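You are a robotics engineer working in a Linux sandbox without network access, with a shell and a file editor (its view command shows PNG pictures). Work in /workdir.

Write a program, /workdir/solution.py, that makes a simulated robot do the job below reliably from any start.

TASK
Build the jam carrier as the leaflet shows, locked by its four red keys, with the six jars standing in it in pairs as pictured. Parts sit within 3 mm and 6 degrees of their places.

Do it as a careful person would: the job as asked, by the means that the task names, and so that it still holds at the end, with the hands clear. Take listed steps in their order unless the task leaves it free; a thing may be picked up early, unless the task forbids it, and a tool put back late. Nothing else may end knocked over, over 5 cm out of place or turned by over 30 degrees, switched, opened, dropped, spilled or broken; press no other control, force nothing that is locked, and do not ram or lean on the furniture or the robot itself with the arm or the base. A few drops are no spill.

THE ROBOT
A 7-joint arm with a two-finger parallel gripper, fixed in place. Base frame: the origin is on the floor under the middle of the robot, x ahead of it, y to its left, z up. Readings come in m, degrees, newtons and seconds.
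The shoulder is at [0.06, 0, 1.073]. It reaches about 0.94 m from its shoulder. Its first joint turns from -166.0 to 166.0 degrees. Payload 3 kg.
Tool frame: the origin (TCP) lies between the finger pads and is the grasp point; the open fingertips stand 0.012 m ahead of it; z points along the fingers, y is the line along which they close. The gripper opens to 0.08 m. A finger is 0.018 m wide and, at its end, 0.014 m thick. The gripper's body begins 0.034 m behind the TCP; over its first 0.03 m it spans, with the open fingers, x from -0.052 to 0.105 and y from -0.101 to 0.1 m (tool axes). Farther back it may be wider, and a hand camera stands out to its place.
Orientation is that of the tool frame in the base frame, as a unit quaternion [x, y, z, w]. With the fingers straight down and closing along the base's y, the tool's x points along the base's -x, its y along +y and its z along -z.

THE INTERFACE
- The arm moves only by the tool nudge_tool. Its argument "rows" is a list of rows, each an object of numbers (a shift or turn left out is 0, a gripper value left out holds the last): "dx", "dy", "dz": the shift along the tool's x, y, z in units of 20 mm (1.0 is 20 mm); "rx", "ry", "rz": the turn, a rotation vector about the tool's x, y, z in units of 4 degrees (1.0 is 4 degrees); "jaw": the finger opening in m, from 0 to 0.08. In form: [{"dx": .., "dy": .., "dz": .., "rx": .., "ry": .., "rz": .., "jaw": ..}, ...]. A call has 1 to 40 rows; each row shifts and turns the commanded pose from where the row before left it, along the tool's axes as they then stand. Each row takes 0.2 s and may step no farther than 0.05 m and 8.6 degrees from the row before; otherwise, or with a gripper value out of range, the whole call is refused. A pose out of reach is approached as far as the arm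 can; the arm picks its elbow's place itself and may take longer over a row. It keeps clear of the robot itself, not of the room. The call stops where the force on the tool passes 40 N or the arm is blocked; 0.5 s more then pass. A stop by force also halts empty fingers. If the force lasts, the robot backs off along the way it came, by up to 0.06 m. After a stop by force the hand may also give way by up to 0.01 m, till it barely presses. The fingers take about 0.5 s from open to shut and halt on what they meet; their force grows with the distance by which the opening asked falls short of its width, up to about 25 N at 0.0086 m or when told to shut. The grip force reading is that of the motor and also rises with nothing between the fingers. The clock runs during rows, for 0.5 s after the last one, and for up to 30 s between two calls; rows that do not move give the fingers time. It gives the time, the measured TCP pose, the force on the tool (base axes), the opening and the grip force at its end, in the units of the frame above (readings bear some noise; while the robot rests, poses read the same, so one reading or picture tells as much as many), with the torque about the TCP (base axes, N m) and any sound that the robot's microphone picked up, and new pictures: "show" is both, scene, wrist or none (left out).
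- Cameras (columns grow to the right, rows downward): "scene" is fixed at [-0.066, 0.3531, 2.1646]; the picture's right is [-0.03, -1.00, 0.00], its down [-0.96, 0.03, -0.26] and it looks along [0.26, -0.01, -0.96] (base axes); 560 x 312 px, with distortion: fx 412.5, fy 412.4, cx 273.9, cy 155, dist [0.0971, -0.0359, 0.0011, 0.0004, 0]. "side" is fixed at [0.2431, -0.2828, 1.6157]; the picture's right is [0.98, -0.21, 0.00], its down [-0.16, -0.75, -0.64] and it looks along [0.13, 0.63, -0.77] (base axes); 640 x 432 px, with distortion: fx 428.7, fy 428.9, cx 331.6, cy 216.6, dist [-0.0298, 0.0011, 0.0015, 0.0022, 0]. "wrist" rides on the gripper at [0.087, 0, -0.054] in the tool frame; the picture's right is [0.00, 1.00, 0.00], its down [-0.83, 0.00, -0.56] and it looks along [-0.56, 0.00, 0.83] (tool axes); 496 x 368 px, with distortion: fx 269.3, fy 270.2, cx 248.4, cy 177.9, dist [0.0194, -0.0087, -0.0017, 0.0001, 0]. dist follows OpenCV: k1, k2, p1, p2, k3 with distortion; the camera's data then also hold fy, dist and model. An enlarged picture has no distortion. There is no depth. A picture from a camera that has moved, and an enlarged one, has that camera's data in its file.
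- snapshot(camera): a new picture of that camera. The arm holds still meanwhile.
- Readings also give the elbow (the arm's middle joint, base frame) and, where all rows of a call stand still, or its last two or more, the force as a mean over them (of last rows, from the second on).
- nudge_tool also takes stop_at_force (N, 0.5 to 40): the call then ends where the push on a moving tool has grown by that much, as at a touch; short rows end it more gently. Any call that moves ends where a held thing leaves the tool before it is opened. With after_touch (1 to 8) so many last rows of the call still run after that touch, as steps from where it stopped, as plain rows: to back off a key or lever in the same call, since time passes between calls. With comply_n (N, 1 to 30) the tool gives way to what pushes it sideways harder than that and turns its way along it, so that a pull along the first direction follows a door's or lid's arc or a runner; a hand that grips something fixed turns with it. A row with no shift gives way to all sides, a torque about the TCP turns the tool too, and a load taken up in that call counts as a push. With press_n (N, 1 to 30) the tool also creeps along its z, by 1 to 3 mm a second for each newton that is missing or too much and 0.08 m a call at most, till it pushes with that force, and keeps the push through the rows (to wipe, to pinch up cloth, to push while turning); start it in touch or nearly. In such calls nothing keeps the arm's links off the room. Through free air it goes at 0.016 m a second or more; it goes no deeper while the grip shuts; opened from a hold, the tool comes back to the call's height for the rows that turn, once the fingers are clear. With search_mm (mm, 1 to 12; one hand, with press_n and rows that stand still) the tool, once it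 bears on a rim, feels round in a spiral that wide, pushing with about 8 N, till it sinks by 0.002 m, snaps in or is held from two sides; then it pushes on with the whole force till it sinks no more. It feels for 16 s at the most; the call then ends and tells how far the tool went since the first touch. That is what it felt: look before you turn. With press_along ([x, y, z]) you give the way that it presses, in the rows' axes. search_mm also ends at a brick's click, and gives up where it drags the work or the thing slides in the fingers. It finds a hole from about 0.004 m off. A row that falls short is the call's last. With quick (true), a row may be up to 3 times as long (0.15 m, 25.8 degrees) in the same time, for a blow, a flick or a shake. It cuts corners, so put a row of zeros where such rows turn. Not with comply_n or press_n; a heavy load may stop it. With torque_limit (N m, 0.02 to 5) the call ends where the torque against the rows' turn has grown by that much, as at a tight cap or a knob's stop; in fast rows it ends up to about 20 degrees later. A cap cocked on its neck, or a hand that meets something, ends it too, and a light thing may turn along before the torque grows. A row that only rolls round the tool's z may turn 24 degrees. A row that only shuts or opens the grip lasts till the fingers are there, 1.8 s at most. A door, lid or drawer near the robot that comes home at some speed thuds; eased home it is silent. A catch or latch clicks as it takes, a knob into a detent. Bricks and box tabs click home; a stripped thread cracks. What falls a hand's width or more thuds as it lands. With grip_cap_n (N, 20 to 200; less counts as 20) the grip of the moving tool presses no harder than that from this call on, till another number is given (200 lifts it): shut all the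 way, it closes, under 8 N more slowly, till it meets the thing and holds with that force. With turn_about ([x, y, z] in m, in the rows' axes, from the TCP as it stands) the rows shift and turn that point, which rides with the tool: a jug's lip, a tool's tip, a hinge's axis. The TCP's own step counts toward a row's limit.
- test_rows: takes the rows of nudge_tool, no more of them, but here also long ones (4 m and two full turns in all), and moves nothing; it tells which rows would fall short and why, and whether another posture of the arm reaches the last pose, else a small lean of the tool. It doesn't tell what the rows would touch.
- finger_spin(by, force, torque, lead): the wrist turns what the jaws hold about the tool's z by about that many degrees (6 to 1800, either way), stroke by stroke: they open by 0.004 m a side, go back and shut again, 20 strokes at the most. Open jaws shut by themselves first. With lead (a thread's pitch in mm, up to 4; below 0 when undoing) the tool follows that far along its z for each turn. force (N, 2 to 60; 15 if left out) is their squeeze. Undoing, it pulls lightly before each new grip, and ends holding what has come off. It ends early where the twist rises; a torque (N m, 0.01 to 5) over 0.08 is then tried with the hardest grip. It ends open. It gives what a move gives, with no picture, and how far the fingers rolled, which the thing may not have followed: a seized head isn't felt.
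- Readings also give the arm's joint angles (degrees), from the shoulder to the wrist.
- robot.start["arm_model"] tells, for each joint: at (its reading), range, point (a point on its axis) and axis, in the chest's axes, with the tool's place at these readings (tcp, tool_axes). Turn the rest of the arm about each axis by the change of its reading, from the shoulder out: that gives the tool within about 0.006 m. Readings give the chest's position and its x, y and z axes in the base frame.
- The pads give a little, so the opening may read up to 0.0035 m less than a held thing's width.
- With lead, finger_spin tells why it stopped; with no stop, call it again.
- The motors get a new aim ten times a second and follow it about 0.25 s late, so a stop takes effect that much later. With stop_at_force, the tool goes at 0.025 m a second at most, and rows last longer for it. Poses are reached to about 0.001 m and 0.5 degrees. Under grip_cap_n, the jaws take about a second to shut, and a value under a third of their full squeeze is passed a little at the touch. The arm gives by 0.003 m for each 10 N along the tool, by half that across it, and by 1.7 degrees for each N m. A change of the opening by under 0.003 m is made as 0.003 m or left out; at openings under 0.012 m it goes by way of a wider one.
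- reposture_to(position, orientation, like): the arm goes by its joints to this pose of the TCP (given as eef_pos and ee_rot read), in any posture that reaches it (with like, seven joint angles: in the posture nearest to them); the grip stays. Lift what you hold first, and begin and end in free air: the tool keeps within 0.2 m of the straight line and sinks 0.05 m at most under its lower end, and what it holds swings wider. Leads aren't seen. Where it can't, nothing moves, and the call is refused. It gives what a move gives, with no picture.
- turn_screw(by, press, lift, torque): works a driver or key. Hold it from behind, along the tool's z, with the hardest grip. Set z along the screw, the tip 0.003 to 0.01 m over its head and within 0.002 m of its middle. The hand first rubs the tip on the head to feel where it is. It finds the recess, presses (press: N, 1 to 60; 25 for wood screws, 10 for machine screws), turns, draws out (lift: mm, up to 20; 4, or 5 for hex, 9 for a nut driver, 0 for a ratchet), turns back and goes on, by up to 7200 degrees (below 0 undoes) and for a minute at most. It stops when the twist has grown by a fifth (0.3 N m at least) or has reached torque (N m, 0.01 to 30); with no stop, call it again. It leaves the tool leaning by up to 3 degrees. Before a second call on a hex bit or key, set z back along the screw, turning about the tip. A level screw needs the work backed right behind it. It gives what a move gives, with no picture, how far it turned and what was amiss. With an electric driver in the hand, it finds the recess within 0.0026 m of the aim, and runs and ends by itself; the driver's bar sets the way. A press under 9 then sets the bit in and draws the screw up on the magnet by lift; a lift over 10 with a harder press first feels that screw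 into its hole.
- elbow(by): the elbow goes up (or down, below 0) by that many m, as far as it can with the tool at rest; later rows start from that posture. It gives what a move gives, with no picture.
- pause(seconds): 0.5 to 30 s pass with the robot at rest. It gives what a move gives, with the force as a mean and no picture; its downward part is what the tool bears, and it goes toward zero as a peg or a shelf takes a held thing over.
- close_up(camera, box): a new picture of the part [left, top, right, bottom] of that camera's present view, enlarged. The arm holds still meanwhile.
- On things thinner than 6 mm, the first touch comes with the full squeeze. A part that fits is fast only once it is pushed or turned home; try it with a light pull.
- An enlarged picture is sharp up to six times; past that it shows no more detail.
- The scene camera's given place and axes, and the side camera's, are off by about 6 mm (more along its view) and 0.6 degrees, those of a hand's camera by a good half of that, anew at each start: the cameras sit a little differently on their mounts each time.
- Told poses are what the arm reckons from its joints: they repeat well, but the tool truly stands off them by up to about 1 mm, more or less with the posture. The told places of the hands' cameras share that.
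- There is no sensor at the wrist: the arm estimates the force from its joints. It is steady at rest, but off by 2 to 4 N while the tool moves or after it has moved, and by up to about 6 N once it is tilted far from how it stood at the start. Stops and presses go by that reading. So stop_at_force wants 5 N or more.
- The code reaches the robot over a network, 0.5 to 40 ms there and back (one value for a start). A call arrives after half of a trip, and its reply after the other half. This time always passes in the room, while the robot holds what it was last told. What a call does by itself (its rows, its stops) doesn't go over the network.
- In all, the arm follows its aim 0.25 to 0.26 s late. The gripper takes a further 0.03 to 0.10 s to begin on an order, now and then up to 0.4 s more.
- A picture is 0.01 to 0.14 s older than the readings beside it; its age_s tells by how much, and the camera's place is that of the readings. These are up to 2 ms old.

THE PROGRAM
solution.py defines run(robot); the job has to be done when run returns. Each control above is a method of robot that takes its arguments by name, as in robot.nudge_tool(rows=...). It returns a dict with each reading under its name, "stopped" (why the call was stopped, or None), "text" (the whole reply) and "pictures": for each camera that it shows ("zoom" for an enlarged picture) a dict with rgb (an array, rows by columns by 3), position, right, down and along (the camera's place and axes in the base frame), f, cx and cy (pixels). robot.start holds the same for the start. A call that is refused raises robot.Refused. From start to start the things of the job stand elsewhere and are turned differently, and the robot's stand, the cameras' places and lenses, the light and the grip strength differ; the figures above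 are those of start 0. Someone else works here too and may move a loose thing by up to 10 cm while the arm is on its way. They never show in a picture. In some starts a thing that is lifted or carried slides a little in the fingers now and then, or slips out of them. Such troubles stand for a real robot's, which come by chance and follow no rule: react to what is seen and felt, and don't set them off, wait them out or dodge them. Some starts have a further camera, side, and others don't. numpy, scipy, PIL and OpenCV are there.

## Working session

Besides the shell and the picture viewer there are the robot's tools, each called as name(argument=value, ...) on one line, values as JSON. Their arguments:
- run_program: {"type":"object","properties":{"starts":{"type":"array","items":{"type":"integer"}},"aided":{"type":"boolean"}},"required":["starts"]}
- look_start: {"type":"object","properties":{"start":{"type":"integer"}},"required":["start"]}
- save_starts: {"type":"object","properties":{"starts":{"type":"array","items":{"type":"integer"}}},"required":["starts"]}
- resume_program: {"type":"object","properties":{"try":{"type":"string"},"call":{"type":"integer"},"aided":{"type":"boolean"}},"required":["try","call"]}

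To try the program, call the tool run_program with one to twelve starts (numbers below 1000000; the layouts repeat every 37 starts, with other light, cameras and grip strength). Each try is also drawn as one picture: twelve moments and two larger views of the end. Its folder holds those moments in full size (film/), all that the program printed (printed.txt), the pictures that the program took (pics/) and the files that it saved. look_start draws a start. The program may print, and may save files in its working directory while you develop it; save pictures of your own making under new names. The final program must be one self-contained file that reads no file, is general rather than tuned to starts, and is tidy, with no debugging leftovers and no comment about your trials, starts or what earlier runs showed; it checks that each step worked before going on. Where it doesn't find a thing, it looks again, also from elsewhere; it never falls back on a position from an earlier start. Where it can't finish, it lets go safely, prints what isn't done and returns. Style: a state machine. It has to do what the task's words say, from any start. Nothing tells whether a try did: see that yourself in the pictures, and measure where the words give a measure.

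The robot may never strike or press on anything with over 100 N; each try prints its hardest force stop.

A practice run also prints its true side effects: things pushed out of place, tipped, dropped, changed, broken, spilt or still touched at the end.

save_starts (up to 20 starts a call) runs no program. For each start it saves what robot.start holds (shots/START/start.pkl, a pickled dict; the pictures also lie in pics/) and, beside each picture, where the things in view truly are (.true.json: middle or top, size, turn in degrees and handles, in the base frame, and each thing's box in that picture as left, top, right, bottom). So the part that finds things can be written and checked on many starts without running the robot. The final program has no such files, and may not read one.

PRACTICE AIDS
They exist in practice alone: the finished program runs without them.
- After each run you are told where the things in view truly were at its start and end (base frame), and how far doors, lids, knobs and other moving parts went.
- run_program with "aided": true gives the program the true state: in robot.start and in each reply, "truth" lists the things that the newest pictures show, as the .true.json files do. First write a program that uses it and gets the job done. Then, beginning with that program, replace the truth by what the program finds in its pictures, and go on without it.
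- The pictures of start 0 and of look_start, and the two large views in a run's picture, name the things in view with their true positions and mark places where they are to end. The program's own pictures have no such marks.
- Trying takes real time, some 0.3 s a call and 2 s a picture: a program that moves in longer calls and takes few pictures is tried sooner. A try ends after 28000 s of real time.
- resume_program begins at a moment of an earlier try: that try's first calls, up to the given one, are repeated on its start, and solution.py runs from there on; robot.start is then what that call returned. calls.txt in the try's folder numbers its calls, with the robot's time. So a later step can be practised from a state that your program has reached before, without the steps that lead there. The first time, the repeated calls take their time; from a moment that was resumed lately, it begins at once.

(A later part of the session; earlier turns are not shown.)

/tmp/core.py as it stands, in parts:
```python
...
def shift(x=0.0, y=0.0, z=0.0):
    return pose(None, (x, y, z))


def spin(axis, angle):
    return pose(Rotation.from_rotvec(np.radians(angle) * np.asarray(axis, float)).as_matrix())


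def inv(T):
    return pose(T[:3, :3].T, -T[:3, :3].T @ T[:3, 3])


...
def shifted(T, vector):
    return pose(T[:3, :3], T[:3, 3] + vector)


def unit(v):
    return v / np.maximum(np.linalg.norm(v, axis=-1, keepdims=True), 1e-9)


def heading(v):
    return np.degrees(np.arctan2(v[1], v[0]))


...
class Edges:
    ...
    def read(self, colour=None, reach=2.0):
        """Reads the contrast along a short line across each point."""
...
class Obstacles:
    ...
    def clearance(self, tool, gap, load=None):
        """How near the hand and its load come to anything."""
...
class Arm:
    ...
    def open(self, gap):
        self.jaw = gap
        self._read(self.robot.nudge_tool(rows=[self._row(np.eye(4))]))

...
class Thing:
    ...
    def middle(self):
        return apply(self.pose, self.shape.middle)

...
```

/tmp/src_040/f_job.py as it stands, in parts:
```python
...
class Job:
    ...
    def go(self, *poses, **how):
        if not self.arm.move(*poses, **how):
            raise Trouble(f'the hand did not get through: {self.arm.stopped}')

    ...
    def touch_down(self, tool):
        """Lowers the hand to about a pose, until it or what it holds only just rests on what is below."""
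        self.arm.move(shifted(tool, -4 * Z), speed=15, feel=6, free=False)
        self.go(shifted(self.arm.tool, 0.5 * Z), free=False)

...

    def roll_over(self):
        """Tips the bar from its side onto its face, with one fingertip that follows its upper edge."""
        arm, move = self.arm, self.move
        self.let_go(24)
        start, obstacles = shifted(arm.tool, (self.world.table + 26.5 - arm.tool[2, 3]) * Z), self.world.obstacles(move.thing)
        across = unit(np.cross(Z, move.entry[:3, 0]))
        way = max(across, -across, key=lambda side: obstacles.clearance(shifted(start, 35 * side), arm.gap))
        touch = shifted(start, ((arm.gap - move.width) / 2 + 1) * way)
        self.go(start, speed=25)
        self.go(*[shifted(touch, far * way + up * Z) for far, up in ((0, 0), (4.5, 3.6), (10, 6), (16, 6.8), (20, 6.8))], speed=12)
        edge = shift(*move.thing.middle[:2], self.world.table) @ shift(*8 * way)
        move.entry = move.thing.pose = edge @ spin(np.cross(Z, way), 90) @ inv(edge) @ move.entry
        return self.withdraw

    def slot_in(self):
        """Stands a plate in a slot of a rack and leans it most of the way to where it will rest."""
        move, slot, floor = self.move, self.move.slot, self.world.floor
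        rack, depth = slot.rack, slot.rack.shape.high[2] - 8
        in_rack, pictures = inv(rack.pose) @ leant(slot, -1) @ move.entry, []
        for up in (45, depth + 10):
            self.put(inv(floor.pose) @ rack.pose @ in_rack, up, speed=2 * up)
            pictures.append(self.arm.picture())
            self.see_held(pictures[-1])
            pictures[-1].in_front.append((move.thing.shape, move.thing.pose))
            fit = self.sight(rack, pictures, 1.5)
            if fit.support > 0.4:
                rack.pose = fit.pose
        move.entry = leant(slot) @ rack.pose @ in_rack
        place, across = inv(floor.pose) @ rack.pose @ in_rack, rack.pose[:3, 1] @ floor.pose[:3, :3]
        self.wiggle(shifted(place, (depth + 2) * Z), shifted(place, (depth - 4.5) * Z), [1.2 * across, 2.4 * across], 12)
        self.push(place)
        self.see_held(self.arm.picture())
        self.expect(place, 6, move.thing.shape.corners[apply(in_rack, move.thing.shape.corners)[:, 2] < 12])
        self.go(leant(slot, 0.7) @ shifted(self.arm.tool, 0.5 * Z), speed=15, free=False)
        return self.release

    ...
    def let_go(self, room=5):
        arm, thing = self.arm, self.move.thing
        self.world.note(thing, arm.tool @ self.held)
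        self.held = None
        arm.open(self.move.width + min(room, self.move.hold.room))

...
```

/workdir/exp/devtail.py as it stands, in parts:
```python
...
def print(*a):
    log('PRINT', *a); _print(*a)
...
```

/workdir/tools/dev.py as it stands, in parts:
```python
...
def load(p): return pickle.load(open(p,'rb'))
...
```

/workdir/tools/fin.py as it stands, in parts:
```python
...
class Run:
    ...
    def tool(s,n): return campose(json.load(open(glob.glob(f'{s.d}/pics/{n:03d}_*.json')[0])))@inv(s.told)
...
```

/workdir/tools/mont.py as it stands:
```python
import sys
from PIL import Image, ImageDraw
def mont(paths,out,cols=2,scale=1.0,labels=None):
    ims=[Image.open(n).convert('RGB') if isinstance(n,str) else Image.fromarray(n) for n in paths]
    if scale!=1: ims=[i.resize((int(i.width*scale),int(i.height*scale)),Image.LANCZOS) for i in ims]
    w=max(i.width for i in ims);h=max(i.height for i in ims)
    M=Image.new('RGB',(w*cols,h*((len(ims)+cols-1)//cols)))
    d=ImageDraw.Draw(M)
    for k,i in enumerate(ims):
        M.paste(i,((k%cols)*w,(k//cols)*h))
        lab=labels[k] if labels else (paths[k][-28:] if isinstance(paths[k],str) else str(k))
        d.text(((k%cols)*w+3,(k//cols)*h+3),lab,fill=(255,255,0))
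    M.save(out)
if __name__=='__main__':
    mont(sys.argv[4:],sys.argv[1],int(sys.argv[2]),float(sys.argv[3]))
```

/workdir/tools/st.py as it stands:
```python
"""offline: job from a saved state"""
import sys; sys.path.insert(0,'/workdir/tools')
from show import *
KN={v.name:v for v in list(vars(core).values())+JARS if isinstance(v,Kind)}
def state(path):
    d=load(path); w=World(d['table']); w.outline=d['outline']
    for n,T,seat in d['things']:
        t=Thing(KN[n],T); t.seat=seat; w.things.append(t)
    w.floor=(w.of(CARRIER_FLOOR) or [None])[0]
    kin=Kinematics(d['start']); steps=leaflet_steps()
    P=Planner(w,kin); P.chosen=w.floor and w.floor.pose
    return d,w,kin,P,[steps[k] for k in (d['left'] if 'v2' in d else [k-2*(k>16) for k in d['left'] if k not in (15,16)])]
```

```bash
cd /workdir; cat exp/devtail.py; cat tools/build.py; cat tools/fin.py; cat exp/x_tip.py; sed -n 770,800p runs/040_start69/calls.txt | cut -c1-220; ls runs/040_start69 runs/038_start32 | head -60
```

```text
# ================================================================ development only
import resource, pickle, base64, sys, time, traceback, zlib
from PIL import Image as _Image
np.set_printoptions(precision=1, suppress=True, linewidth=220)
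_LOG = []
_D = dict(calls=0, pics=0, last=None, clock=0)
def log(*a):
    with open('log.txt', 'a') as f: f.write(' '.join(' '.join(str(x) for x in a).split(' ') if a[0] == 'PRINT' else ' '.join(str(x) for x in a).split()).replace('[ ', '[').replace(' ]', ']') + '\n')
_print = print
def print(*a):
    log('PRINT', *a); _print(*a)
class _Robot:
    def __init__(s, r): s.r = r; s.start = r.start; s.Refused = r.Refused
    def __getattr__(s, n):
        f = getattr(s.r, n)
        def g(**k):
            _D['calls'] += 1
            try: r = f(**k)
            except s.Refused as e: log('   REFUSED', n, str(e)[:300], k.get('like')); raise
            r = r; _D['last'] = r; _D['clock'] = r.get('clock') or _D['clock']
            if r.get('stopped'): log('   STOP', n, r['stopped'], '|', r['text'][:300].replace('\n', ' '))
            snd = [l for l in r['text'].split('\n') if 'sound' in l.lower() or 'hear' in l.lower()]
            if snd: log('   SOUND', snd)
            return r
        return g
_rd = Arm._read
def _read2(self, reply):
    _rd(self, reply); self.force = np.array(reply['wrist_force'])
Arm._read = _read2
_NAMES = {id(v): k for k, v in list(globals().items()) if isinstance(v, Shape)}
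_pic = Arm.picture
def _picture(self, *a, **k):
    p = _pic(self, *a, **k); _D['pics'] += 1; p.n = _D['pics']; p.drawn = []
    pickle.dump(dict(rgb=p.rgb.clip(0, 255).round().astype(np.uint8), f=p.f, c=p.c, tool=p.tool, camera=p.camera, gap=self.gap, grey=self.grey, truth=_D['last'].get('truth')), open('p%03d.pkl' % p.n, 'wb'))
    return p
Arm.picture = _picture
_fit = Fit.__init__
def _fit_init(self, shape, guess, pictures, slack, *a, **k):
    _fit(self, shape, guess, pictures, slack, *a, **k)
    who = sys._getframe(1).f_code.co_name
    if who not in ('fit', 'calibrate'):
        log('   fit', who, _NAMES.get(id(shape), 'group'), [getattr(p, 'n', 0) for p in pictures], 'six', self.six, 'sup %.2f n %d' % (self.support, self.seen))
        with open('fits.pkl', 'ab') as f:
            pickle.dump(dict(who=who, shape=_NAMES.get(id(shape)) or [(_NAMES[id(s)], T) for s, T in shape.bodies], guess=guess, pose=self.pose, slack=slack, frame=self.frame, colour=self.colour,
                             pics=[getattr(p, 'n', 0) for p in pictures], others=[(_NAMES[id(s)], T) for s, T in self.others]), f)
Fit.__init__ = _fit_init
_mv = Arm.move
def _move(self, *poses, **k):
    ok = _mv(self, *poses, **k)
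    if poses and (not ok or not k.get('free', True) or k.get('feel')):
        d = (self.tool[:3, 3] - poses[-1][:3, 3]); job = _D['job']
        R = job.world.floor.pose[:3, :3] if job.world.floor else np.eye(3)
        extra = ''
        if job.held is not None and job.move.step: extra = 'part-seat %s' % six_of(shift(*-job.move.seat[:3,3]) @ job.in_carrier() @ inv(pose(job.move.seat[:3,:3])))
        log('   move', sys._getframe(1).f_code.co_name, ok, 'err', d @ R, 'ang %.2f' % apart(self.tool, poses[-1])[1], 'F', self.force @ R, 'gap %.1f' % self.gap, extra)
    return ok
Arm.move = _move
_open = Arm.open
def _open2(self, gap):
    _open(self, gap)
    if gap == 0: log('   closed %.1f' % self.gap, 'F', self.force)
Arm.open = _open2
_sb = Job.see_bar
def _sb2(self, pictures):
    ok = _sb(self, pictures); b = self.world.bar
    log('   RESULT bar', ok, None if b.seat is None else apply(b.seat, BAR.middle)); return ok
Job.see_bar = _sb2
_seated = Job.seated
def _seated2(self, thing, seat, fit, *a):
    ok = _seated(self, thing, seat, fit, *a)
    M = shift(*apply(seat, thing.shape.middle))
    log('   RESULT', thing.kind.name, ok, six_of(inv(M) @ inv(self.world.floor.pose) @ fit.pose @ inv(seat) @ M), 'sup %.2f n %d' % (fit.support, fit.seen))
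    return ok
Job.seated = _seated2
_tinit = Trouble.__init__
def _tinit2(self, m, lost=None): _tinit(self, m, lost); log('   TROUBLE', m[:150], 'call', _D['calls'], 'pic', _D['pics'])
Trouble.__init__ = _tinit2
_expect = Job.expect
def _expect2(self, T, within, points=None):
    P = self.move.thing.shape.corners if points is None else points
    log('   expect %.1f of %.1f' % (np.linalg.norm(apply(self.in_carrier(), P) - apply(T, P), axis=1).max(), within), six_of(shift(*-T[:3,3]) @ self.in_carrier() @ inv(pose(T[:3,:3])))); return _expect(self, T, within, points)
_rec = recognise
def recognise(kind, pictures, known, middle, radius, fallen=False, hints=()):
    T = _rec(kind, pictures, known, middle, radius, fallen, hints)
    if fallen:
        log('   FOUND', kind.name, [p.n for p in pictures], None if T is None else (apply(T, kind.shape.middle), 'up', T[2, :3].round(2)))
        with open('recs.pkl', 'ab') as f: pickle.dump(dict(kind=kind.name, pics=[p.n for p in pictures], known=[(_NAMES[id(s)], P, c) for s, P, c in known], middle=middle, radius=radius, T=T, hints=hints), f)
    return T
Job.expect = _expect2
def _dump(job):
    kinds = {v.name: v for v in list(globals().values()) + JARS if isinstance(v, Kind)}
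    w = job.world
    return dict(v2=1, table=w.table, outline=w.outline, things=[(t.kind.name, t.pose, t.seat) for t in w.things], mount=job.arm.mount, grey=job.arm.grey, aim=job.arm.aim, jaw=job.arm.jaw,
                left=[job._all.index(s) for s in job.steps], may_drag=job.may_drag, calls=_D['calls'], pics=_D['pics'], start={k: v for k, v in _D['start'].items() if k in ('arm_model', 'chest axes', 'chest position')},
                cams={n: {k: (v if k != 'rgb' else v.shape) for k, v in c.items()} for n, c in _D['start']['pictures'].items()})
def _load(robot, d):
    kinds = {v.name: v for v in list(globals().values()) + JARS if isinstance(v, Kind)}
    robot.start = dict(robot.start, **d['start'])
    robot.start['pictures'] = {n: dict(c, rgb=np.zeros(c['rgb'], np.uint8)) for n, c in d['cams'].items()}
    job = Job(robot); w = job.world; w.table, w.outline = d['table'], d['outline']
    for n, T, seat in d['things']:
        t = Thing(kinds[n], T); t.seat = seat; w.things.append(t)
    w.floor = w.of(CARRIER_FLOOR)[0]
    job.arm.mount, job.arm.grey, job.arm.aim, job.arm.jaw, job.may_drag = d['mount'], d['grey'], d['aim'], d['jaw'], d['may_drag']
    job._all = list(job.steps); job.steps = [job._all[k] for k in (d['left'] if 'v2' in d else [k - 2 * (k > 16) for k in d['left'] if k not in (15, 16)])]
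    _D['calls'], _D['pics'] = d['calls'], d['pics']; job.planner.chosen = w.floor.pose
    return job
def _wrap(name):
    f = getattr(Job, name)
    def g(self):
        if name == 'choose':
            pickle.dump(_dump(self), open('state_%04d.pkl' % _D['calls'], 'wb'))
            if STOP_LEFT is not None and len(self.steps) <= STOP_LEFT: log('dev stop'); return None
        t = time.process_time(); m = self.move
        log('==', name, (m.thing.kind.name if m and name != 'choose' else 'left %d' % len(self.steps)), 'call', _D['calls'], 't', _D['clock'], 'cpu %.0f' % t, 'mb', resource.getrusage(0).ru_maxrss >> 10, 'q', self.arm.joints.round())
        return f(self)
    g.__name__ = name
    setattr(Job, name, g)
for _n in STATES:
    if hasattr(Job, _n): _wrap(_n)
def run(robot):
    robot = _Robot(robot)
    try:
        if RESUME:
            job = _load(robot, min([pickle.loads(zlib.decompress(base64.b64decode(r))) for r in RESUME], key=lambda d: np.linalg.norm(d['aim'][:3, 3] - 1000 * np.array(robot.start['eef_pos'])))); first = job.choose
        else:
            job = Job(robot); job._all = list(job.steps); first = job.survey
        _D['job'] = job; _D['start'] = robot.start
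        job.run(first)
    except Exception:
        print(traceback.format_exc()[-1200:])
    pickle.dump(_dump(job), open('state_end.pkl', 'wb'))
    _print('steps left', len(job.steps), 'troubles', open('log.txt').read().count('TROUBLE'))
"""build.py [final] [stop=N] [resume=runs/NNN_startS/state_XXXX.pkl]"""
import sys,glob,base64,zlib
a=dict(x.split('=') if '=' in x else (x,1) for x in sys.argv[1:])
src=''.join(open(f).read() for f in sorted(glob.glob('/workdir/src/*.py')))
if 'final' not in a:
    res=[base64.b64encode(zlib.compress(open(f,'rb').read())).decode() for f in a['resume'].split(',')] if 'resume' in a else ''
    src+=f"\n\nRESUME={res!r}\nSTOP_LEFT={a.get('stop')}\nSTATES='survey choose locate rake grip lift pin_bar carry bring roll_over centre_bar drag set_down slide_on slide_home drop_key hang_side set_divider cross_divider stand_jar thread_bar push_bar release verify press slot_in put_away recover search inspect give_up'.split()\n"+open('/workdir/exp/devtail.py').read()
    if 'extra' in a: src+=open(a['extra']).read()
open('/workdir/solution.py','w').write(src); compile(src,'s','exec')
"""pictures of a run of the final build (no log): Run(dir, floor xy yaw).pic(n, gap)"""
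import sys,json; sys.path.insert(0,'/workdir/tools')
from st import *
from PIL import Image
np.set_printoptions(precision=1,suppress=True,linewidth=220)
class Run:
    def __init__(s,d,floor):
        s.d=d; n=int(d.split('start')[1])
        s.ns=[int(os.path.basename(f).split('_')[0]) for f in sorted(glob.glob(d+'/pics/*.json')) if '/000_' not in f]
        s.told=shift(87,0,-54)@pose(CAMERA[:3,:3]); s.mount,s.grey=CAMERA,(0,0); s.told=CAMERA
        ps=[s.pic(k,80) for k in s.ns[:8]]; s.grey=table_grey(ps[:5])
        for p in ps: p.grey=s.grey
        F=recognise(CARRIER_FLOOR,ps[:5],[],np.r_[floor[:2],740.],60)
        s.mount,s.floor=calibrate(ps,F); s.table=s.floor[2,3]
        print('mount',six_of(inv(CAMERA)@s.mount),'floor',s.floor[:3,3],heading(s.floor[:3,0]))
    def tool(s,n): return campose(json.load(open(glob.glob(f'{s.d}/pics/{n:03d}_*.json')[0])))@inv(s.told)
    def pic(s,n,gap):
        f=glob.glob(f'{s.d}/pics/{n:03d}_*.json')[0]; j=json.load(open(f)); j['rgb']=np.array(Image.open(f[:-4]+'png').convert('RGB'))
        return Picture(j,s.tool(n),s.mount,fingers(s.tool(n),gap),s.grey)
def survey(r,start):
    ps=[r.pic(k,80) for k in r.ns[:8]]; w=World(r.table); kin=Kinematics(start); w.add(CARRIER_FLOOR,r.floor)
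    j=json.load(open(r.d+'/pics/000_scene.json')); eye,along=np.array(j['position'])*1000,np.array(j['along'])
    out=lambda a,far: np.r_[kin.shoulder[:2],r.table]+far*level(a)
    ahead=heading(eye+along*(r.table-eye[2])/along[2]-kin.shoulder); middle=out(ahead,600)
    for kind in KINDS:
        while len(w.of(kind))<kind.count:
            w.add(kind,recognise(kind,ps,w.known(),*((out(ahead,870),300) if kind is STANDING_LEAFLET else (middle,650))))
    w.outline=ConvexHull(np.vstack([t.corners[:,:2] for t in w.things])).equations
    pickle.dump(dict(v2=1,table=w.table,outline=w.outline,things=[(t.kind.name,t.pose,t.seat) for t in w.things],mount=r.mount,grey=r.grey,left=list(range(17)),start=start),open(r.d+'/world.pkl','wb'))


# ---- development only: tip jars over to test the recoveries
_inj = dict(rng=None, done=set())
_carry0 = Job.carry
def _carry1(self):
    if _inj['rng'] is None: _inj['rng'] = np.random.default_rng(int(abs(self.arm.mount[:3, 3]).sum() * 1000))
    rng, m, arm = _inj['rng'], self.move, self.arm; key = len(self.steps)
    if m.step and m.thing.kind in JARS and key not in _inj['done']:
        _inj['done'].add(key)
        if rng.random() < 0.5:
            obs = self.world.obstacles(m.thing); load = (JAR, self.held)
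            for k in range(200):
                T = shifted(arm.aim, rng.uniform(25, 60) * Z + rng.normal(size=3) * (25, 25, 0)) @ spin(Z, rng.uniform(-40, 40)) @ spin(Y, rng.choice([-1, 1]) * rng.uniform(40, 55))
                if self.arm.kinematics.solve([T])[1][0] > 10 and obs.clearance(T, 80, load) > 8:
                    self.go(shifted(arm.aim, 50 * Z)); self.travel(T, T); arm.open(70); arm.open(0)
                    log('   INJECT', m.thing.kind.name, 'tipped'); raise Trouble('let go on purpose')
    return _carry0(self)
_carry1.__name__ = 'carry'
Job.carry = _carry1
770 1064.3 s nudge_tool
771 1065.7 s nudge_tool
772 1065.7 s snapshot
773 1066.8 s nudge_tool
774 1068.4 s nudge_tool
775 1069.7 s nudge_tool
776 1071.9 s reposture_to
777 1072.8 s reposture_to
778 1074.0 s nudge_tool
779 1074.0 s snapshot
780 1077.0 s nudge_tool
781 1077.0 s snapshot
782 1079.0 s nudge_tool
783 1079.1 s snapshot
784 1082.9 s nudge_tool
785 1082.9 s close_up
786 1085.7 s nudge_tool
787 1085.7 s close_up
788 1089.9 s nudge_tool
789 1089.9 s snapshot
790 1093.5 s nudge_tool
791 1093.5 s snapshot
792 1098.3 s nudge_tool
793 1098.3 s snapshot
794 1098.4 s close_up
795 1099.6 s nudge_tool
796 1099.7 s snapshot
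797 1100.5 s nudge_tool
798 1102.3 s nudge_tool
799 1103.2 s nudge_tool
800 1105.3 s nudge_tool
runs/038_start32:
calls.txt
film
film.png
pics
printed.txt
solution.py
world.pkl

runs/040_start69:
calls.txt
film
film.png
pics
printed.txt
solution.py
```

```bash
cd /workdir; cat src/c_arm.py | sed -n 110,283p; cat runs/040_start69/printed.txt | tail -50 | cut -c1-250
```

```text
            blocks.append((turn @ frame, half))
    return np.array([frame for frame, _ in blocks]), np.array([half for _, half in blocks])


def blocks_of(gap, load):
    """The hand as boxes, with one more for a load that is given as its shape and its pose in the hand."""
    frames, halves = hand_blocks(round(gap))
    if load is None:
        return frames, halves
    shape, within = load
    return np.vstack([frames, [within @ shift(*shape.middle)]]), np.vstack([halves, (shape.high - shape.low) / 2])


def box_distance(points, half):
    d = np.abs(points) - half
    return np.linalg.norm(d.clip(0), axis=-1) + d.max(-1).clip(None, 0)


class Obstacles:
    """The table and the things on it, to be kept clear of."""
    FAR = 30.0

    def __init__(self, bodies, table):
        self.table = table
        points = np.vstack([np.empty((0, 3))] + [apply(T, shape.cloud) for shape, T in bodies])
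        self.points = points[points[:, 2] > table + 4].astype(np.float32)

    def clearance(self, tool, gap, load=None):
        """How near the hand and its load come to anything."""
        frames, halves = blocks_of(gap, load)
        frames = tool @ frames
        extents = (np.abs(frames[:, :3, :3]) @ halves[..., None])[..., 0]
        lows, highs = frames[:, :3, 3] - extents, frames[:, :3, 3] + extents
        least = min(self.FAR, lows[:, 2].min() - self.table)
        points = self._within(self.points, lows.min(0) - least, highs.max(0) + least) if least > 0 else []
        for frame, half, low, high in zip(frames, halves, lows, highs) if len(points) else ():
            near = self._within(points, low - max(least, 0), high + max(least, 0))
            if len(near):
                least = min(least, box_distance(apply(inv(frame), near), half).min())
        return least

    def arm_clearance(self, balls):
        """How near the wrist and the forearm come to anything."""
        near = self._within(self.points, balls.min(0) - 100, balls.max(0) + 100)
        least = np.linalg.norm(near[::3, None] - balls, axis=2).min() if len(near) else np.inf
        return min(least, balls[:, 2].min() - self.table) - 70

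    @staticmethod
    def _within(points, low, high):
        for k in (2, 0, 1):
            points = points[(points[:, k] > low[k]) & (points[:, k] < high[k])]
        return points


class Relief:
    """A map of how high the things stand, widened by a safe margin, to tell how low the loaded hand can pass."""
    CELL, HALF, MARGIN = 10.0, 160, 25.0

    def __init__(self, obstacles, gap, load):
        heights = np.full((2 * self.HALF,) * 2, obstacles.table, np.float32)
        np.maximum.at(heights, self._cells(obstacles.points), obstacles.points[:, 2])
        self.heights = cv2.dilate(heights, np.uint8(np.hypot(*np.mgrid[-3:4, -3:4]) < 3.7)) + self.MARGIN
        self.points = np.vstack([apply(frame, list(itertools.product(*[np.linspace(-h, h, int(h / 14) + 2) for h in half])))
                                 for frame, half in zip(*blocks_of(gap, load))])

    def _cells(self, points):
        return tuple(np.clip(points[..., k] / self.CELL + self.HALF, 0, 2 * self.HALF - 1).astype(int) for k in (0, 1))

    def lowest(self, tool, offsets=np.zeros(3)):
        """The least height for the tool in this pose, or for each of some level offsets from it."""
        points = apply(tool, self.points).astype(np.float32)
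        return tool[2, 3] + (self.heights[self._cells(points + np.float32(offsets)[..., None, :])] - points[:, 2]).max(-1)


class Arm:
    """Moves the tool through poses and takes pictures."""

    def __init__(self, robot):
        self.robot = robot
        self.kinematics = Kinematics(robot.start)
        self.mount, self.grey = CAMERA, (0.0, 0.0)
        self._read(robot.start)
        self.aim, self.drift, self.jaw = self.tool, 0.5, self.gap

    def _read(self, reply):
        self.tool = pose(Rotation.from_quat(reply['ee_rot']).as_matrix(), np.array(reply['eef_pos']) * 1000)
        self.joints, self.gap = np.array(reply['joint angles']), reply['finger_gap'] * 1000
        self.stopped = reply['stopped']

    def _row(self, step):
        row = dict(zip(('dx', 'dy', 'dz', 'rx', 'ry', 'rz'), (six_of(step) / (20, 20, 20, 4, 4, 4)).tolist()))
        return dict(row, jaw=float(np.clip(self.jaw, 0, 80)) / 1000)

    def move(self, *poses, speed=200.0, feel=None, free=True, **options):
        """Goes straight from pose to pose; tells whether it got to the end.

        With `feel` it stops at a push of so many newtons. `free` says that nothing should bear on the tool.
        """
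        path = [self.aim]
        for goal in poses:
            start = path[-1]
            distance, angle = apart(start, goal)
            count = int(max(distance / speed, angle / min(38.0, 0.5 * speed + 3)) * 5) + 1
            path += [between(start, goal, (k + 1) / count) for k in range(count)]
        if feel:
            options.update(stop_at_force=float(feel))
        for first in range(0, len(path) - 1, 40):
            part = path[first:first + 41]
            self._read(self.robot.nudge_tool(rows=[self._row(inv(a) @ b) for a, b in zip(part, part[1:])], **options))
            self.aim = part[-1]
            distance, angle = apart(self.aim, self.tool)
            if self.stopped or distance > 12 or angle > 5:
                self.aim, self.drift = self.tool, 0.5
                return False
        if free and poses:
            trust = 1.0 if apart(self.aim, self.tool)[0] > 2.5 else self.drift ** 2 / (self.drift ** 2 + 0.3 ** 2)
            self.aim = between(self.aim, self.tool, trust)
            self.drift = 0.3 if trust == 1.0 else max(self.drift * np.sqrt(1 - trust), 0.13)
        return True

    def wipe(self, way, force):
        """Goes level by some way while pressing down."""
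        self.move(shifted(self.aim, way), speed=25, free=False, press_n=float(force), press_along=(-self.aim[2, :3]).tolist())
        self.aim, self.drift = self.tool, 0.5

    def follow(self, sweep, goal):
        """Goes to a goal by way of some joint angles, which are kept to where the posture matters."""
        across, done = self.kinematics.forward(sweep)[0], 0
        if not self._close_in(across[0]):
            return False
        if abs(sweep[-1, 2] - sweep[0, 2]) > 25 or np.abs(sweep[:, 4]).max() > 75:
            for stop in range(1, len(sweep)):
                onward = sweep[done:stop + 2]
                straight = self.kinematics.forward(np.linspace(onward[0], onward[-1], len(onward)))[0]
                if stop + 1 == len(sweep) or np.abs(straight - across[done:stop + 2])[:, :3, 3].max() > 7 \
                        or (np.abs(onward[-1] - onward[0]) > (35, 35, 40, 50, 80, 70, 130)).any():
                    done = stop if self._repose(across[stop], sweep[stop]) else done
                    if self.stopped:
                        return False
        return self.move(*across[:done:-2][::-1]) and self._close_in(goal)

    def _close_in(self, T):
        return apart(self.aim, T)[0] < 1 or self.move(T, speed=110)

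    def _repose(self, T, joints):
        """Goes to a pose by the joints; tells whether the robot has taken that order."""
        try:
            self._read(self.robot.reposture_to(position=(T[:3, 3] / 1000).tolist(), like=joints.tolist(),
                                               orientation=Rotation.from_matrix(T[:3, :3]).as_quat().tolist()))
        except self.robot.Refused:
            return False
        self.aim, self.drift = self.tool, 0.5
        return True

    def open(self, gap):
        self.jaw = gap
        self._read(self.robot.nudge_tool(rows=[self._row(np.eye(4))]))

    def picture(self, points=None, most=5.0):
        """A picture from the hand camera, enlarged as far as it still shows these points."""
        whole = self.robot.start['pictures']['wrist']
        size = np.array(whole['rgb'].shape[1::-1])
        data = None
        if points is not None:
            seen = apply(inv(self.tool @ self.mount), points)
            pixels = np.clip(seen[:, :2] / seen[:, 2:].clip(1) * whole['f'] + (whole['cx'], whole['cy']), 0, size)
            share = max(np.max((np.ptp(pixels, axis=0) + 16) / size), 1 / most)
            if share < 0.8:
                corner = np.clip((pixels.min(0) + pixels.max(0) - share * size) / 2, 0, size - share * size)
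                window = np.r_[corner, corner + share * size].tolist()
                data = self.robot.close_up(camera='wrist', box=window)['pictures']['zoom']
        if data is None:
            data = self.robot.snapshot(camera='wrist')['pictures']['wrist']
        return Picture(data, self.tool, self.mount, fingers(self.tool, self.gap), self.grey)
Stopped because the bar has not stayed where it was put. Not done: key, key, bar
```

```bash
cd /workdir; cat /tmp/trace.py; sed -n 1,110p src/c_arm.py | grep -n "FINGER\|HAND\|def hand_blocks" ; sed -n 92,112p src/c_arm.py; grep -n "^BAR\b\|^BAR =" -A4 src/a_geometry.py; OMP_NUM_THREADS=1 python /tmp/trace.py runs/040_start69 640 830 | cut -c1-160
```

```text
import sys,json,glob,os; sys.path.insert(0,'/workdir/tools')
from st import *
np.set_printoptions(precision=0,suppress=True,linewidth=220)
d=sys.argv[1]; a,b=int(sys.argv[2]),int(sys.argv[3])
T={int(l.split()[0]):l.split()[1] for l in open(d+'/calls.txt') if l.split()[0].isdigit()}
for f in sorted(glob.glob(d+'/pics/*.json')):
    n=int(os.path.basename(f).split('_')[0])
    if a<=n<=b:
        t=campose(json.load(open(f)))@inv(CAMERA); print(n,T.get(n),os.path.basename(f)[4:8],t[:3,3],'z',(t[:3,2]*100),'yaw %.0f'%heading(t[:3,0]))
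98:def hand_blocks(gap):
        spare = np.minimum(q - self.range[:, 0], self.range[:, 1] - q).min(1)
        spare = np.minimum(spare, q[:, 3] - 30)
        return q, np.where(np.abs(error[:, :6]).max(1) < 0.003, spare, -99.0)


@functools.lru_cache
def hand_blocks(gap):
    """The empty hand as boxes: their frames in the tool's frame, and their half sizes."""
    def block(x0, x1, y0, y1, z0, z1):
        return shift((x0 + x1) / 2, (y0 + y1) / 2, (z0 + z1) / 2), np.array([x1 - x0, y1 - y0, z1 - z0]) / 2

    blocks = [block(-21, 21, -102, 102, -50, -34), block(-30, 30, -102, 102, -102, -50),
              block(-52, -28, -19, 19, -87, -45), block(-45, 45, -45, 45, -240, -102), block(-35, 35, -95, 0, -175, -110),
              block(-12, 12, 0, 102, -118, -102), (CAMERA @ shift(0, 0, -6), np.array([14.0, 14.0, 16.0])),
              (shift(56, 0, -79) @ spin(Y, -22), np.array([38.0, 8.0, 8.0]))]
    for turn in (spin(Z, 0), spin(Z, 180)):
        for x, y0, y1, z0, z1 in ((9, 0, 14, -7, 12), (10.5, 6, 21, -16, -7), (10.5, 11, 27, -34, -16)):
            frame, half = block(-x, x, gap / 2 + y0, gap / 2 + y1, z0, z1)
            blocks.append((turn @ frame, half))
    return np.array([frame for frame, _ in blocks]), np.array([half for _, half in blocks])

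264:BAR = Shape(Prism('xyz', (0, 16), fourfold([(124, 10), (127, 7)]), *KEY_HOLES), bevel=1.2)
265-KEY = Shape(Prism('yzx', (-8, 8), mirrored([(4, 0), (4, 20), (8, 20), (8, 38)])), step=4.0, bevel=2.0)
266-JAR = Shape(drum(26, 0, 55), drum(22.5, 61, 74))
267-LID = Shape(drum(22.5, 61, 73.4))
268-
640 878.2 zoom [490. 496. 893.] z [ 15.  -2. -99.] yaw -8
647 883.8 zoom [489. 495. 861.] z [ 15.  -2. -99.] yaw -8
652 897.4 wris [409. 483. 996.] z [  -0.   -0. -100.] yaw -171
654 898.7 wris [ 489.  456. 1009.] z [ -0. -21. -98.] yaw -91
656 900.1 wris [609. 349. 912.] z [  1. -14. -99.] yaw -87
657 902.5 zoom [609. 348. 912.] z [  1. -14. -99.] yaw -87
659 904.4 zoom [608. 349. 847.] z [  1. -14. -99.] yaw -87
664 911.1 zoom [608. 348. 846.] z [  0. -13. -99.] yaw -87
667 914.8 zoom [434. 621. 935.] z [-13.   7. -99.] yaw 152
669 921.6 zoom [434. 622. 896.] z [-10.   6. -99.] yaw 152
676 927.0 zoom [434. 622. 865.] z [-10.   6. -99.] yaw 152
680 936.6 wris [374. 566. 997.] z [   0.   -0. -100.] yaw -136
682 937.8 wris [445. 542. 996.] z [  -0.   -0. -100.] yaw -81
684 940.6 wris [853. 318. 914.] z [ 34.  15. -93.] yaw 23
685 942.6 zoom [853. 318. 914.] z [ 34.  15. -93.] yaw 23
687 947.4 zoom [857. 318. 848.] z [ 34.  15. -93.] yaw 23
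693 956.4 zoom [857. 318. 847.] z [ 34.  15. -93.] yaw 23
697 963.9 zoom [394. 571. 937.] z [-14.  36. -92.] yaw 111
699 965.3 zoom [393. 572. 894.] z [-14.  35. -93.] yaw 111
706 973.3 zoom [393. 571. 863.] z [-14.  35. -93.] yaw 111
710 977.5 wris [316. 545. 997.] z [  -1.   -0. -100.] yaw -160
712 980.3 wris [407. 493. 996.] z [  -0.   -0. -100.] yaw -80
714 982.3 wris [595. 216. 874.] z [   0.   -0. -100.] yaw -120
715 986.2 wris [595. 216. 875.] z [   0.   -0. -100.] yaw -120
717 989.1 wris [596. 216. 809.] z [   0.   -0. -100.] yaw -120
727 1003.3 wris [ 455.  333. 1022.] z [  -3.    0. -100.] yaw 171
729 1005.7 wris [ 541.  193. 1023.] z [  -1.   -4. -100.] yaw -109
731 1008.7 wris [ 571.  307. 1050.] z [-35. -21. -91.] yaw -149
733 1013.9 zoom [439. 335. 974.] z [ 14.  -2. -99.] yaw 171
735 1015.2 zoom [534. 174. 973.] z [  5.  13. -99.] yaw -109
738 1018.8 wris [361. 533. 986.] z [   0.   -0. -100.] yaw -166
740 1023.6 wris [469. 456. 986.] z [  -0.    0. -100.] yaw -86
742 1024.5 wris [564. 323. 857.] z [ 26. -16. -95.] yaw 147
743 1028.5 zoom [564. 323. 857.] z [ 26. -16. -95.] yaw 147
745 1030.5 wris [564. 323. 792.] z [ 26. -16. -95.] yaw 147
756 1047.7 wris [479. 328. 985.] z [  -3.    1. -100.] yaw 171
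758 1049.0 wris [547. 213. 984.] z [  -2.   -3. -100.] yaw -109
760 1051.6 wris [ 577.  310. 1005.] z [-35. -21. -91.] yaw -149
762 1054.6 zoom [422. 320. 976.] z [ 13.  -2. -99.] yaw 170
764 1056.0 zoom [517. 159. 976.] z [  5.  13. -99.] yaw -110
766 1057.3 wris [362. 532. 987.] z [  -0.   -0. -100.] yaw -166
768 1059.9 wris [469. 456. 986.] z [  -0.   -0. -100.] yaw -86
770 1064.3 wris [541. 312. 859.] z [  -0.    1. -100.] yaw -30
771 1065.7 zoom [541. 312. 859.] z [  -0.    1. -100.] yaw -30
773 1066.8 wris [541. 312. 794.] z [   0.    0. -100.] yaw -31
778 1074.0 wris [541. 311. 794.] z [   0.    0. -100.] yaw -31
780 1077.0 wris [606. 341. 805.] z [  -1.    0. -100.] yaw -180
787 1085.7 wris [605. 370. 798.] z [  -2.   -0. -100.] yaw 180
792 1098.3 wris [599. 351. 858.] z [-31.  -1. -95.] yaw 2
793 1098.3 zoom [599. 351. 858.] z [-31.  -1. -95.] yaw 2
798 1102.3 wris [361. 534. 986.] z [  -0.   -0. -100.] yaw -166
800 1105.3 wris [469. 456. 986.] z [  -0.   -0. -100.] yaw -86
802 1106.5 wris [607. 351. 860.] z [   0.   -0. -100.] yaw -178
803 1106.5 zoom [607. 351. 860.] z [   0.   -0. -100.] yaw -178
805 1109.4 wris [604. 351. 795.] z [   1.    0. -100.] yaw -178
810 1116.1 wris [605. 350. 795.] z [   0.   -0. -100.] yaw -178
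812 1118.6 wris [680. 340. 805.] z [  -2.    0. -100.] yaw 180
819 1130.3 wris [681. 368. 799.] z [  -1.   -0. -100.] yaw 180
826 1140.2 wris [ 525.  377. 1023.] z [  -4.    1. -100.] yaw 171
828 1145.0 wris [ 610.  238. 1022.] z [  -1.   -4. -100.] yaw -109
830 1146.4 wris [ 640.  351. 1050.] z [-35. -21. -91.] yaw -149
```

```bash
cd /workdir; cat /tmp/p32b.py; cat tools/plantest.py; cat tools/st.py | head -40
python - <<'E'
import sys; sys.path.insert(0,'tools')
from rep import rep
s=open('src/f_job.py').read()
a=s.index('    def roll_over(self):'); b=s.index('    def slot_in(self):')
new='''    def roll_over(self):
        """Tips the bar from its side onto its face: one fingertip presses on its upper edge and draws that over."""
        arm, move = self.arm, self.move
        self.let_go()
        above, obstacles = shifted(arm.tool, (self.world.table + 40 - arm.tool[2, 3]) * Z), self.world.obstacles(move.thing)
        across = unit(np.cross(Z, move.entry[:3, 0]))
        way = max(across, -across, key=lambda side: min(obstacles.clearance(shifted(above, far * side - 12 * Z), 40) for far in (-17, 13)))
        self.go(above, speed=25)
        arm.open(40)
        self.go(shifted(above, (3 - arm.gap / 2) * way), speed=25)
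        self.touch_down(shifted(arm.aim, -8 * Z))
        self.go(*[shifted(arm.aim, far * way - down * Z) for far, down in ((0, 2), (7, 2), (14, 4), (30, 4))], speed=12, free=False)
        edge = shift(*move.thing.middle[:2], self.world.table) @ shift(*8 * way)
        move.entry = move.thing.pose = edge @ spin(np.cross(Z, way), 90) @ inv(edge) @ move.entry
        return self.withdraw

'''
open('src/f_job.py','w').write(s[:a]+new+s[b:])
E
cat > /tmp/mk69.py <<'E'
import sys; sys.path.insert(0,'/workdir/tools')
from fin import *
d0=pickle.load(open('/workdir/runs/038_start32/world.pkl','rb'))
fl=d0['things'][0][1]
r=Run('/workdir/runs/040_start69',fl[:3,3])
print(d0.keys(), list(d0['start'].keys()))
for n,T,s in d0['things']: print(n,T[:3,3],'%.0f'%heading(T[:3,0]))
pickle.dump((r.mount,r.grey,r.table),open('/tmp/m69.pkl','wb'))
E
OMP_NUM_THREADS=1 timeout 200 python /tmp/mk69.py; ls shots | head -80 | tr '\n' ' '
```

```text
import sys; sys.path.insert(0,'/workdir/tools')
from st import *
np.set_printoptions(precision=1,suppress=True,linewidth=220)
for run in ('038_start32','038_start36'):
    d,world,K,P,steps=state('runs/%s/world.pkl'%run); drag=True
    tool=shift(*world.floor.pose[:3,3]*(0.8,0.8,0)+1100*Z)@spin(Z,heading(world.floor.pose[:3,3]))@DOWN; shoved=False
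    for n in range(12):
        if len(steps)<14: break
        if run.endswith('36') and len(steps)==15 and not shoved:
            world.place_carrier(shift(449.5,547.3,world.table)@spin(Z,heading(world.floor.pose[:3,0])+2)); shoved=True
        t=time.time(); m=P.next_move(steps[0],drag)
        if m is None: print('FAIL'); break
        th=m.thing; h=m.hold.pose; pick=th.pose@th.kind.turns[m.hold.pick.number]@h; entry=m.entry if m.step is None else world.floor.pose@m.entry; place=entry@h
        H=[entry@a@h for a in m.step.hovers] if m.step else [shifted(place,45*Z)]; hover=H[K.solve(H)[1].argmax()]
        r1=P.route(tool,K.solve([tool])[0][0],shifted(pick@shift(0,0,-m.hold.pick.back),HOVER*Z),pick,m.width+m.hold.room,world.obstacles())
        a=shifted(pick,LIFT*Z)
        r2=[1] if m.method in('drag','push_bar') else P.route(a,K.solve([a])[0][0],hover,place,m.width,world.obstacles(th),(th.shape,inv(h)))
        print(run,m.method,th.kind.name,'w',m.width,'at',h[:3,3],'lean %.0f'%np.degrees(np.arcsin(h[2,0])),m.hold.pick,m.hold.drop,'from',th.pose[:3,3],'to',entry[:3,3],'%.0f'%heading(entry[:3,0]),r1 is not None,r2 is not None,'spare',K.solve([pick,place])[1],'%.0fs'%(time.time()-t))
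        if m.method=='drag': world.place_carrier(m.entry); drag=False
        elif m.step is None: th.pose=m.entry
        else: th.seat=m.seat; th.pose=world.floor.pose@m.seat; steps.pop(0); drag=False
        tool=shifted(entry@h,HOVER*Z)
import sys; sys.path.insert(0,'/workdir/tools')
from st import *
ims=[]; verbose=len(sys.argv)>2
def world_of(s):
    if s in STARTS: return world7(s),Kinematics(load(f'/workdir/shots/{s}/start.pkl'))
    d,w,k,P,st=state(sorted(glob.glob(f'runs/*_start{s}/state_00*.pkl'))[-1].rsplit('/',1)[0]+'/'+sorted(os.path.basename(f) for f in glob.glob(sorted(glob.glob(f'runs/*_start{s}/state_00*.pkl'))[-1].rsplit('/',1)[0]+'/state_0*'))[0]); return w,k
for s in eval(sys.argv[1]):
    world,K=world_of(s); P=Planner(world,K); steps=leaflet_steps(); steps[-2:-2]=[THREAD_BAR,PUSH_BAR,CENTRE_BAR]; drag=True; line=f'{s}: '; t0=time.time()
    tool=shift(*world.floor.pose[:3,3]*(0.8,0.8,0)+1100*Z)@spin(Z,heading(world.floor.pose[:3,3]))@DOWN; extra=[]; paths=[]
    for n in range(40):
        if not steps: break
        t=time.time(); m=P.next_move(steps[0],drag)
        if m is not None and m.method in BAR_SHOVES: m.thing.seat=m.seat; m.thing.pose=world.floor.pose@m.seat; steps.pop(0); continue
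        if m is None: line+=f' FAIL({steps[0].kind.name})'; break
        th=m.thing; h=m.hold.pose; pick=th.pose@th.kind.turns[m.hold.pick.number]@h; entry=m.entry if m.step is None else world.floor.pose@m.entry; place=entry@h
        H=[entry@a@h for a in m.step.hovers] if m.step else [shifted(place,45*Z)]; hover=H[K.solve(H)[1].argmax()]
        r1=P.route(tool,K.solve([tool])[0][0],shifted(pick,HOVER*Z),pick,m.width+m.hold.room,world.obstacles())
        t1=time.time(); a=shifted(pick,LIFT*Z)
        r2=[1] if m.method in('drag','push_bar') else P.route(a,K.solve([a])[0][0],hover,place,m.width,world.obstacles(th),(th.shape,inv(h)))
        lean=np.degrees(np.arccos(np.clip(-h[2,2],-1,1)))
        if m.step is None: line+=f' [{m.method} {th.kind.name} {lean:.0f}]'
        elif lean>1 and m.method not in('drop_key','cross_divider') or verbose: line+=f' {th.kind.name}@{lean:.0f}'
        else: line+=' '+th.kind.name[0]
        if r1 is None: line+='!R1'
        if r2 is None: line+='!R2(%.1f)'%world.obstacles(th).clearance(hover,m.width)
        elif len(r2)>1:
            C=np.array([apply(T@inv(h),th.shape.corners) for T in K.forward(r2)[0]]); z=C[:,:,2].min(1)-world.table; paths.append((C.mean(1),z))
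            line+='%.0f/%.0f'%(z.mean(),z.max())+'F'*int(abs(r2[-1,4]-r2[0,4])>90)+('(%.1fs)'%(time.time()-t1) if verbose else '')
        if m.method=='drag': world.place_carrier(m.entry); drag=False
        elif m.step is None: th.pose=m.entry; extra.append((th.shape,th.pose))
        else: th.seat=m.seat; th.pose=world.floor.pose@m.seat; steps.pop(0); drag=False
        tool=shifted(th.pose@h,HOVER*Z)
    print(line,'t %.0f'%(time.time()-t0),flush=True)
    w=world_of(s)[0]; ims.append(plot(w,extra+[(FLOOR,world.floor.pose)],paths))
mont(ims,'/workdir/pics/m.png',4,labels=[str(s) for s in eval(sys.argv[1])])
"""offline: job from a saved state"""
import sys; sys.path.insert(0,'/workdir/tools')
from show import *
KN={v.name:v for v in list(vars(core).values())+JARS if isinstance(v,Kind)}
def state(path):
    d=load(path); w=World(d['table']); w.outline=d['outline']
    for n,T,seat in d['things']:
        t=Thing(KN[n],T); t.seat=seat; w.things.append(t)
    w.floor=(w.of(CARRIER_FLOOR) or [None])[0]
    kin=Kinematics(d['start']); steps=leaflet_steps()
    P=Planner(w,kin); P.chosen=w.floor and w.floor.pose
    return d,w,kin,P,[steps[k] for k in (d['left'] if 'v2' in d else [k-2*(k>16) for k in d['left'] if k not in (15,16)])]
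mount [ 3.  -1.   1.6  0.  -0.1 -0.2] floor [504.3 596.9 740.1] 131.27092516686966
dict_keys(['v2', 'table', 'outline', 'things', 'mount', 'grey', 'left', 'start']) ['chest position', 'chest axes', 'arm_model']
floor [503.  596.9 740.2] -49
rack of the sides [125.9 695.  739.9] -52
side [141.7 707.2 747.9] -52
side [173.4 731.7 747.9] -52
long divider [110.1 682.7 747.9] -52
short divider [ 35.  714.4 748. ] -52
short divider [121.9 602.1 747.8] -52
rack of the ends [345.7 833.5 740. ] 117
end [367.9 845.  748. ] 117
end [323.5 822.  748.1] 117
damson jar [522.8 385.8 740. ] -18
damson jar [731.1 342.  739.8] 13
quince jar [678.8 463.  740. ] 5
quince jar [715.4 208.7 740.1] 23
tomato jar [606.8 349.3 740.2] -2
tomato jar [855.1 321.5 740. ] 18
key block [561.  170.1 739.8] 145
bar [360.  467.6 739.8] 95
leaflet [686.3 579.8 741.8] -47
key [427.5 349.9 740.1] -77
key [507.7 311.6 740.1] -175
key [663.8 127.7 740. ] -2
key [582.1 155.1 740.6] -126
0 1 10 11 12 13 14 15 16 17 18 19 2 3 4 5 6 7 8 9 
```

```bash
cd /workdir; python tools/mont.py /tmp/m.png 3 1 runs/040_start69/pics/756_*.png runs/040_start69/pics/758_*.png runs/040_start69/pics/760_*.png runs/040_start69/pics/766_*.png runs/040_start69/pics/768_*.png runs/040_start69/pics/770_*.png; ls runs/040_start69/film
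```

```text
00_0s.png
01_65s.png
02_109s.png
03_196s.png
04_273s.png
05_339s.png
06_467s.png
07_579s.png
08_792s.png
09_1083s.png
10_1202s.png
11_1351s.png
```

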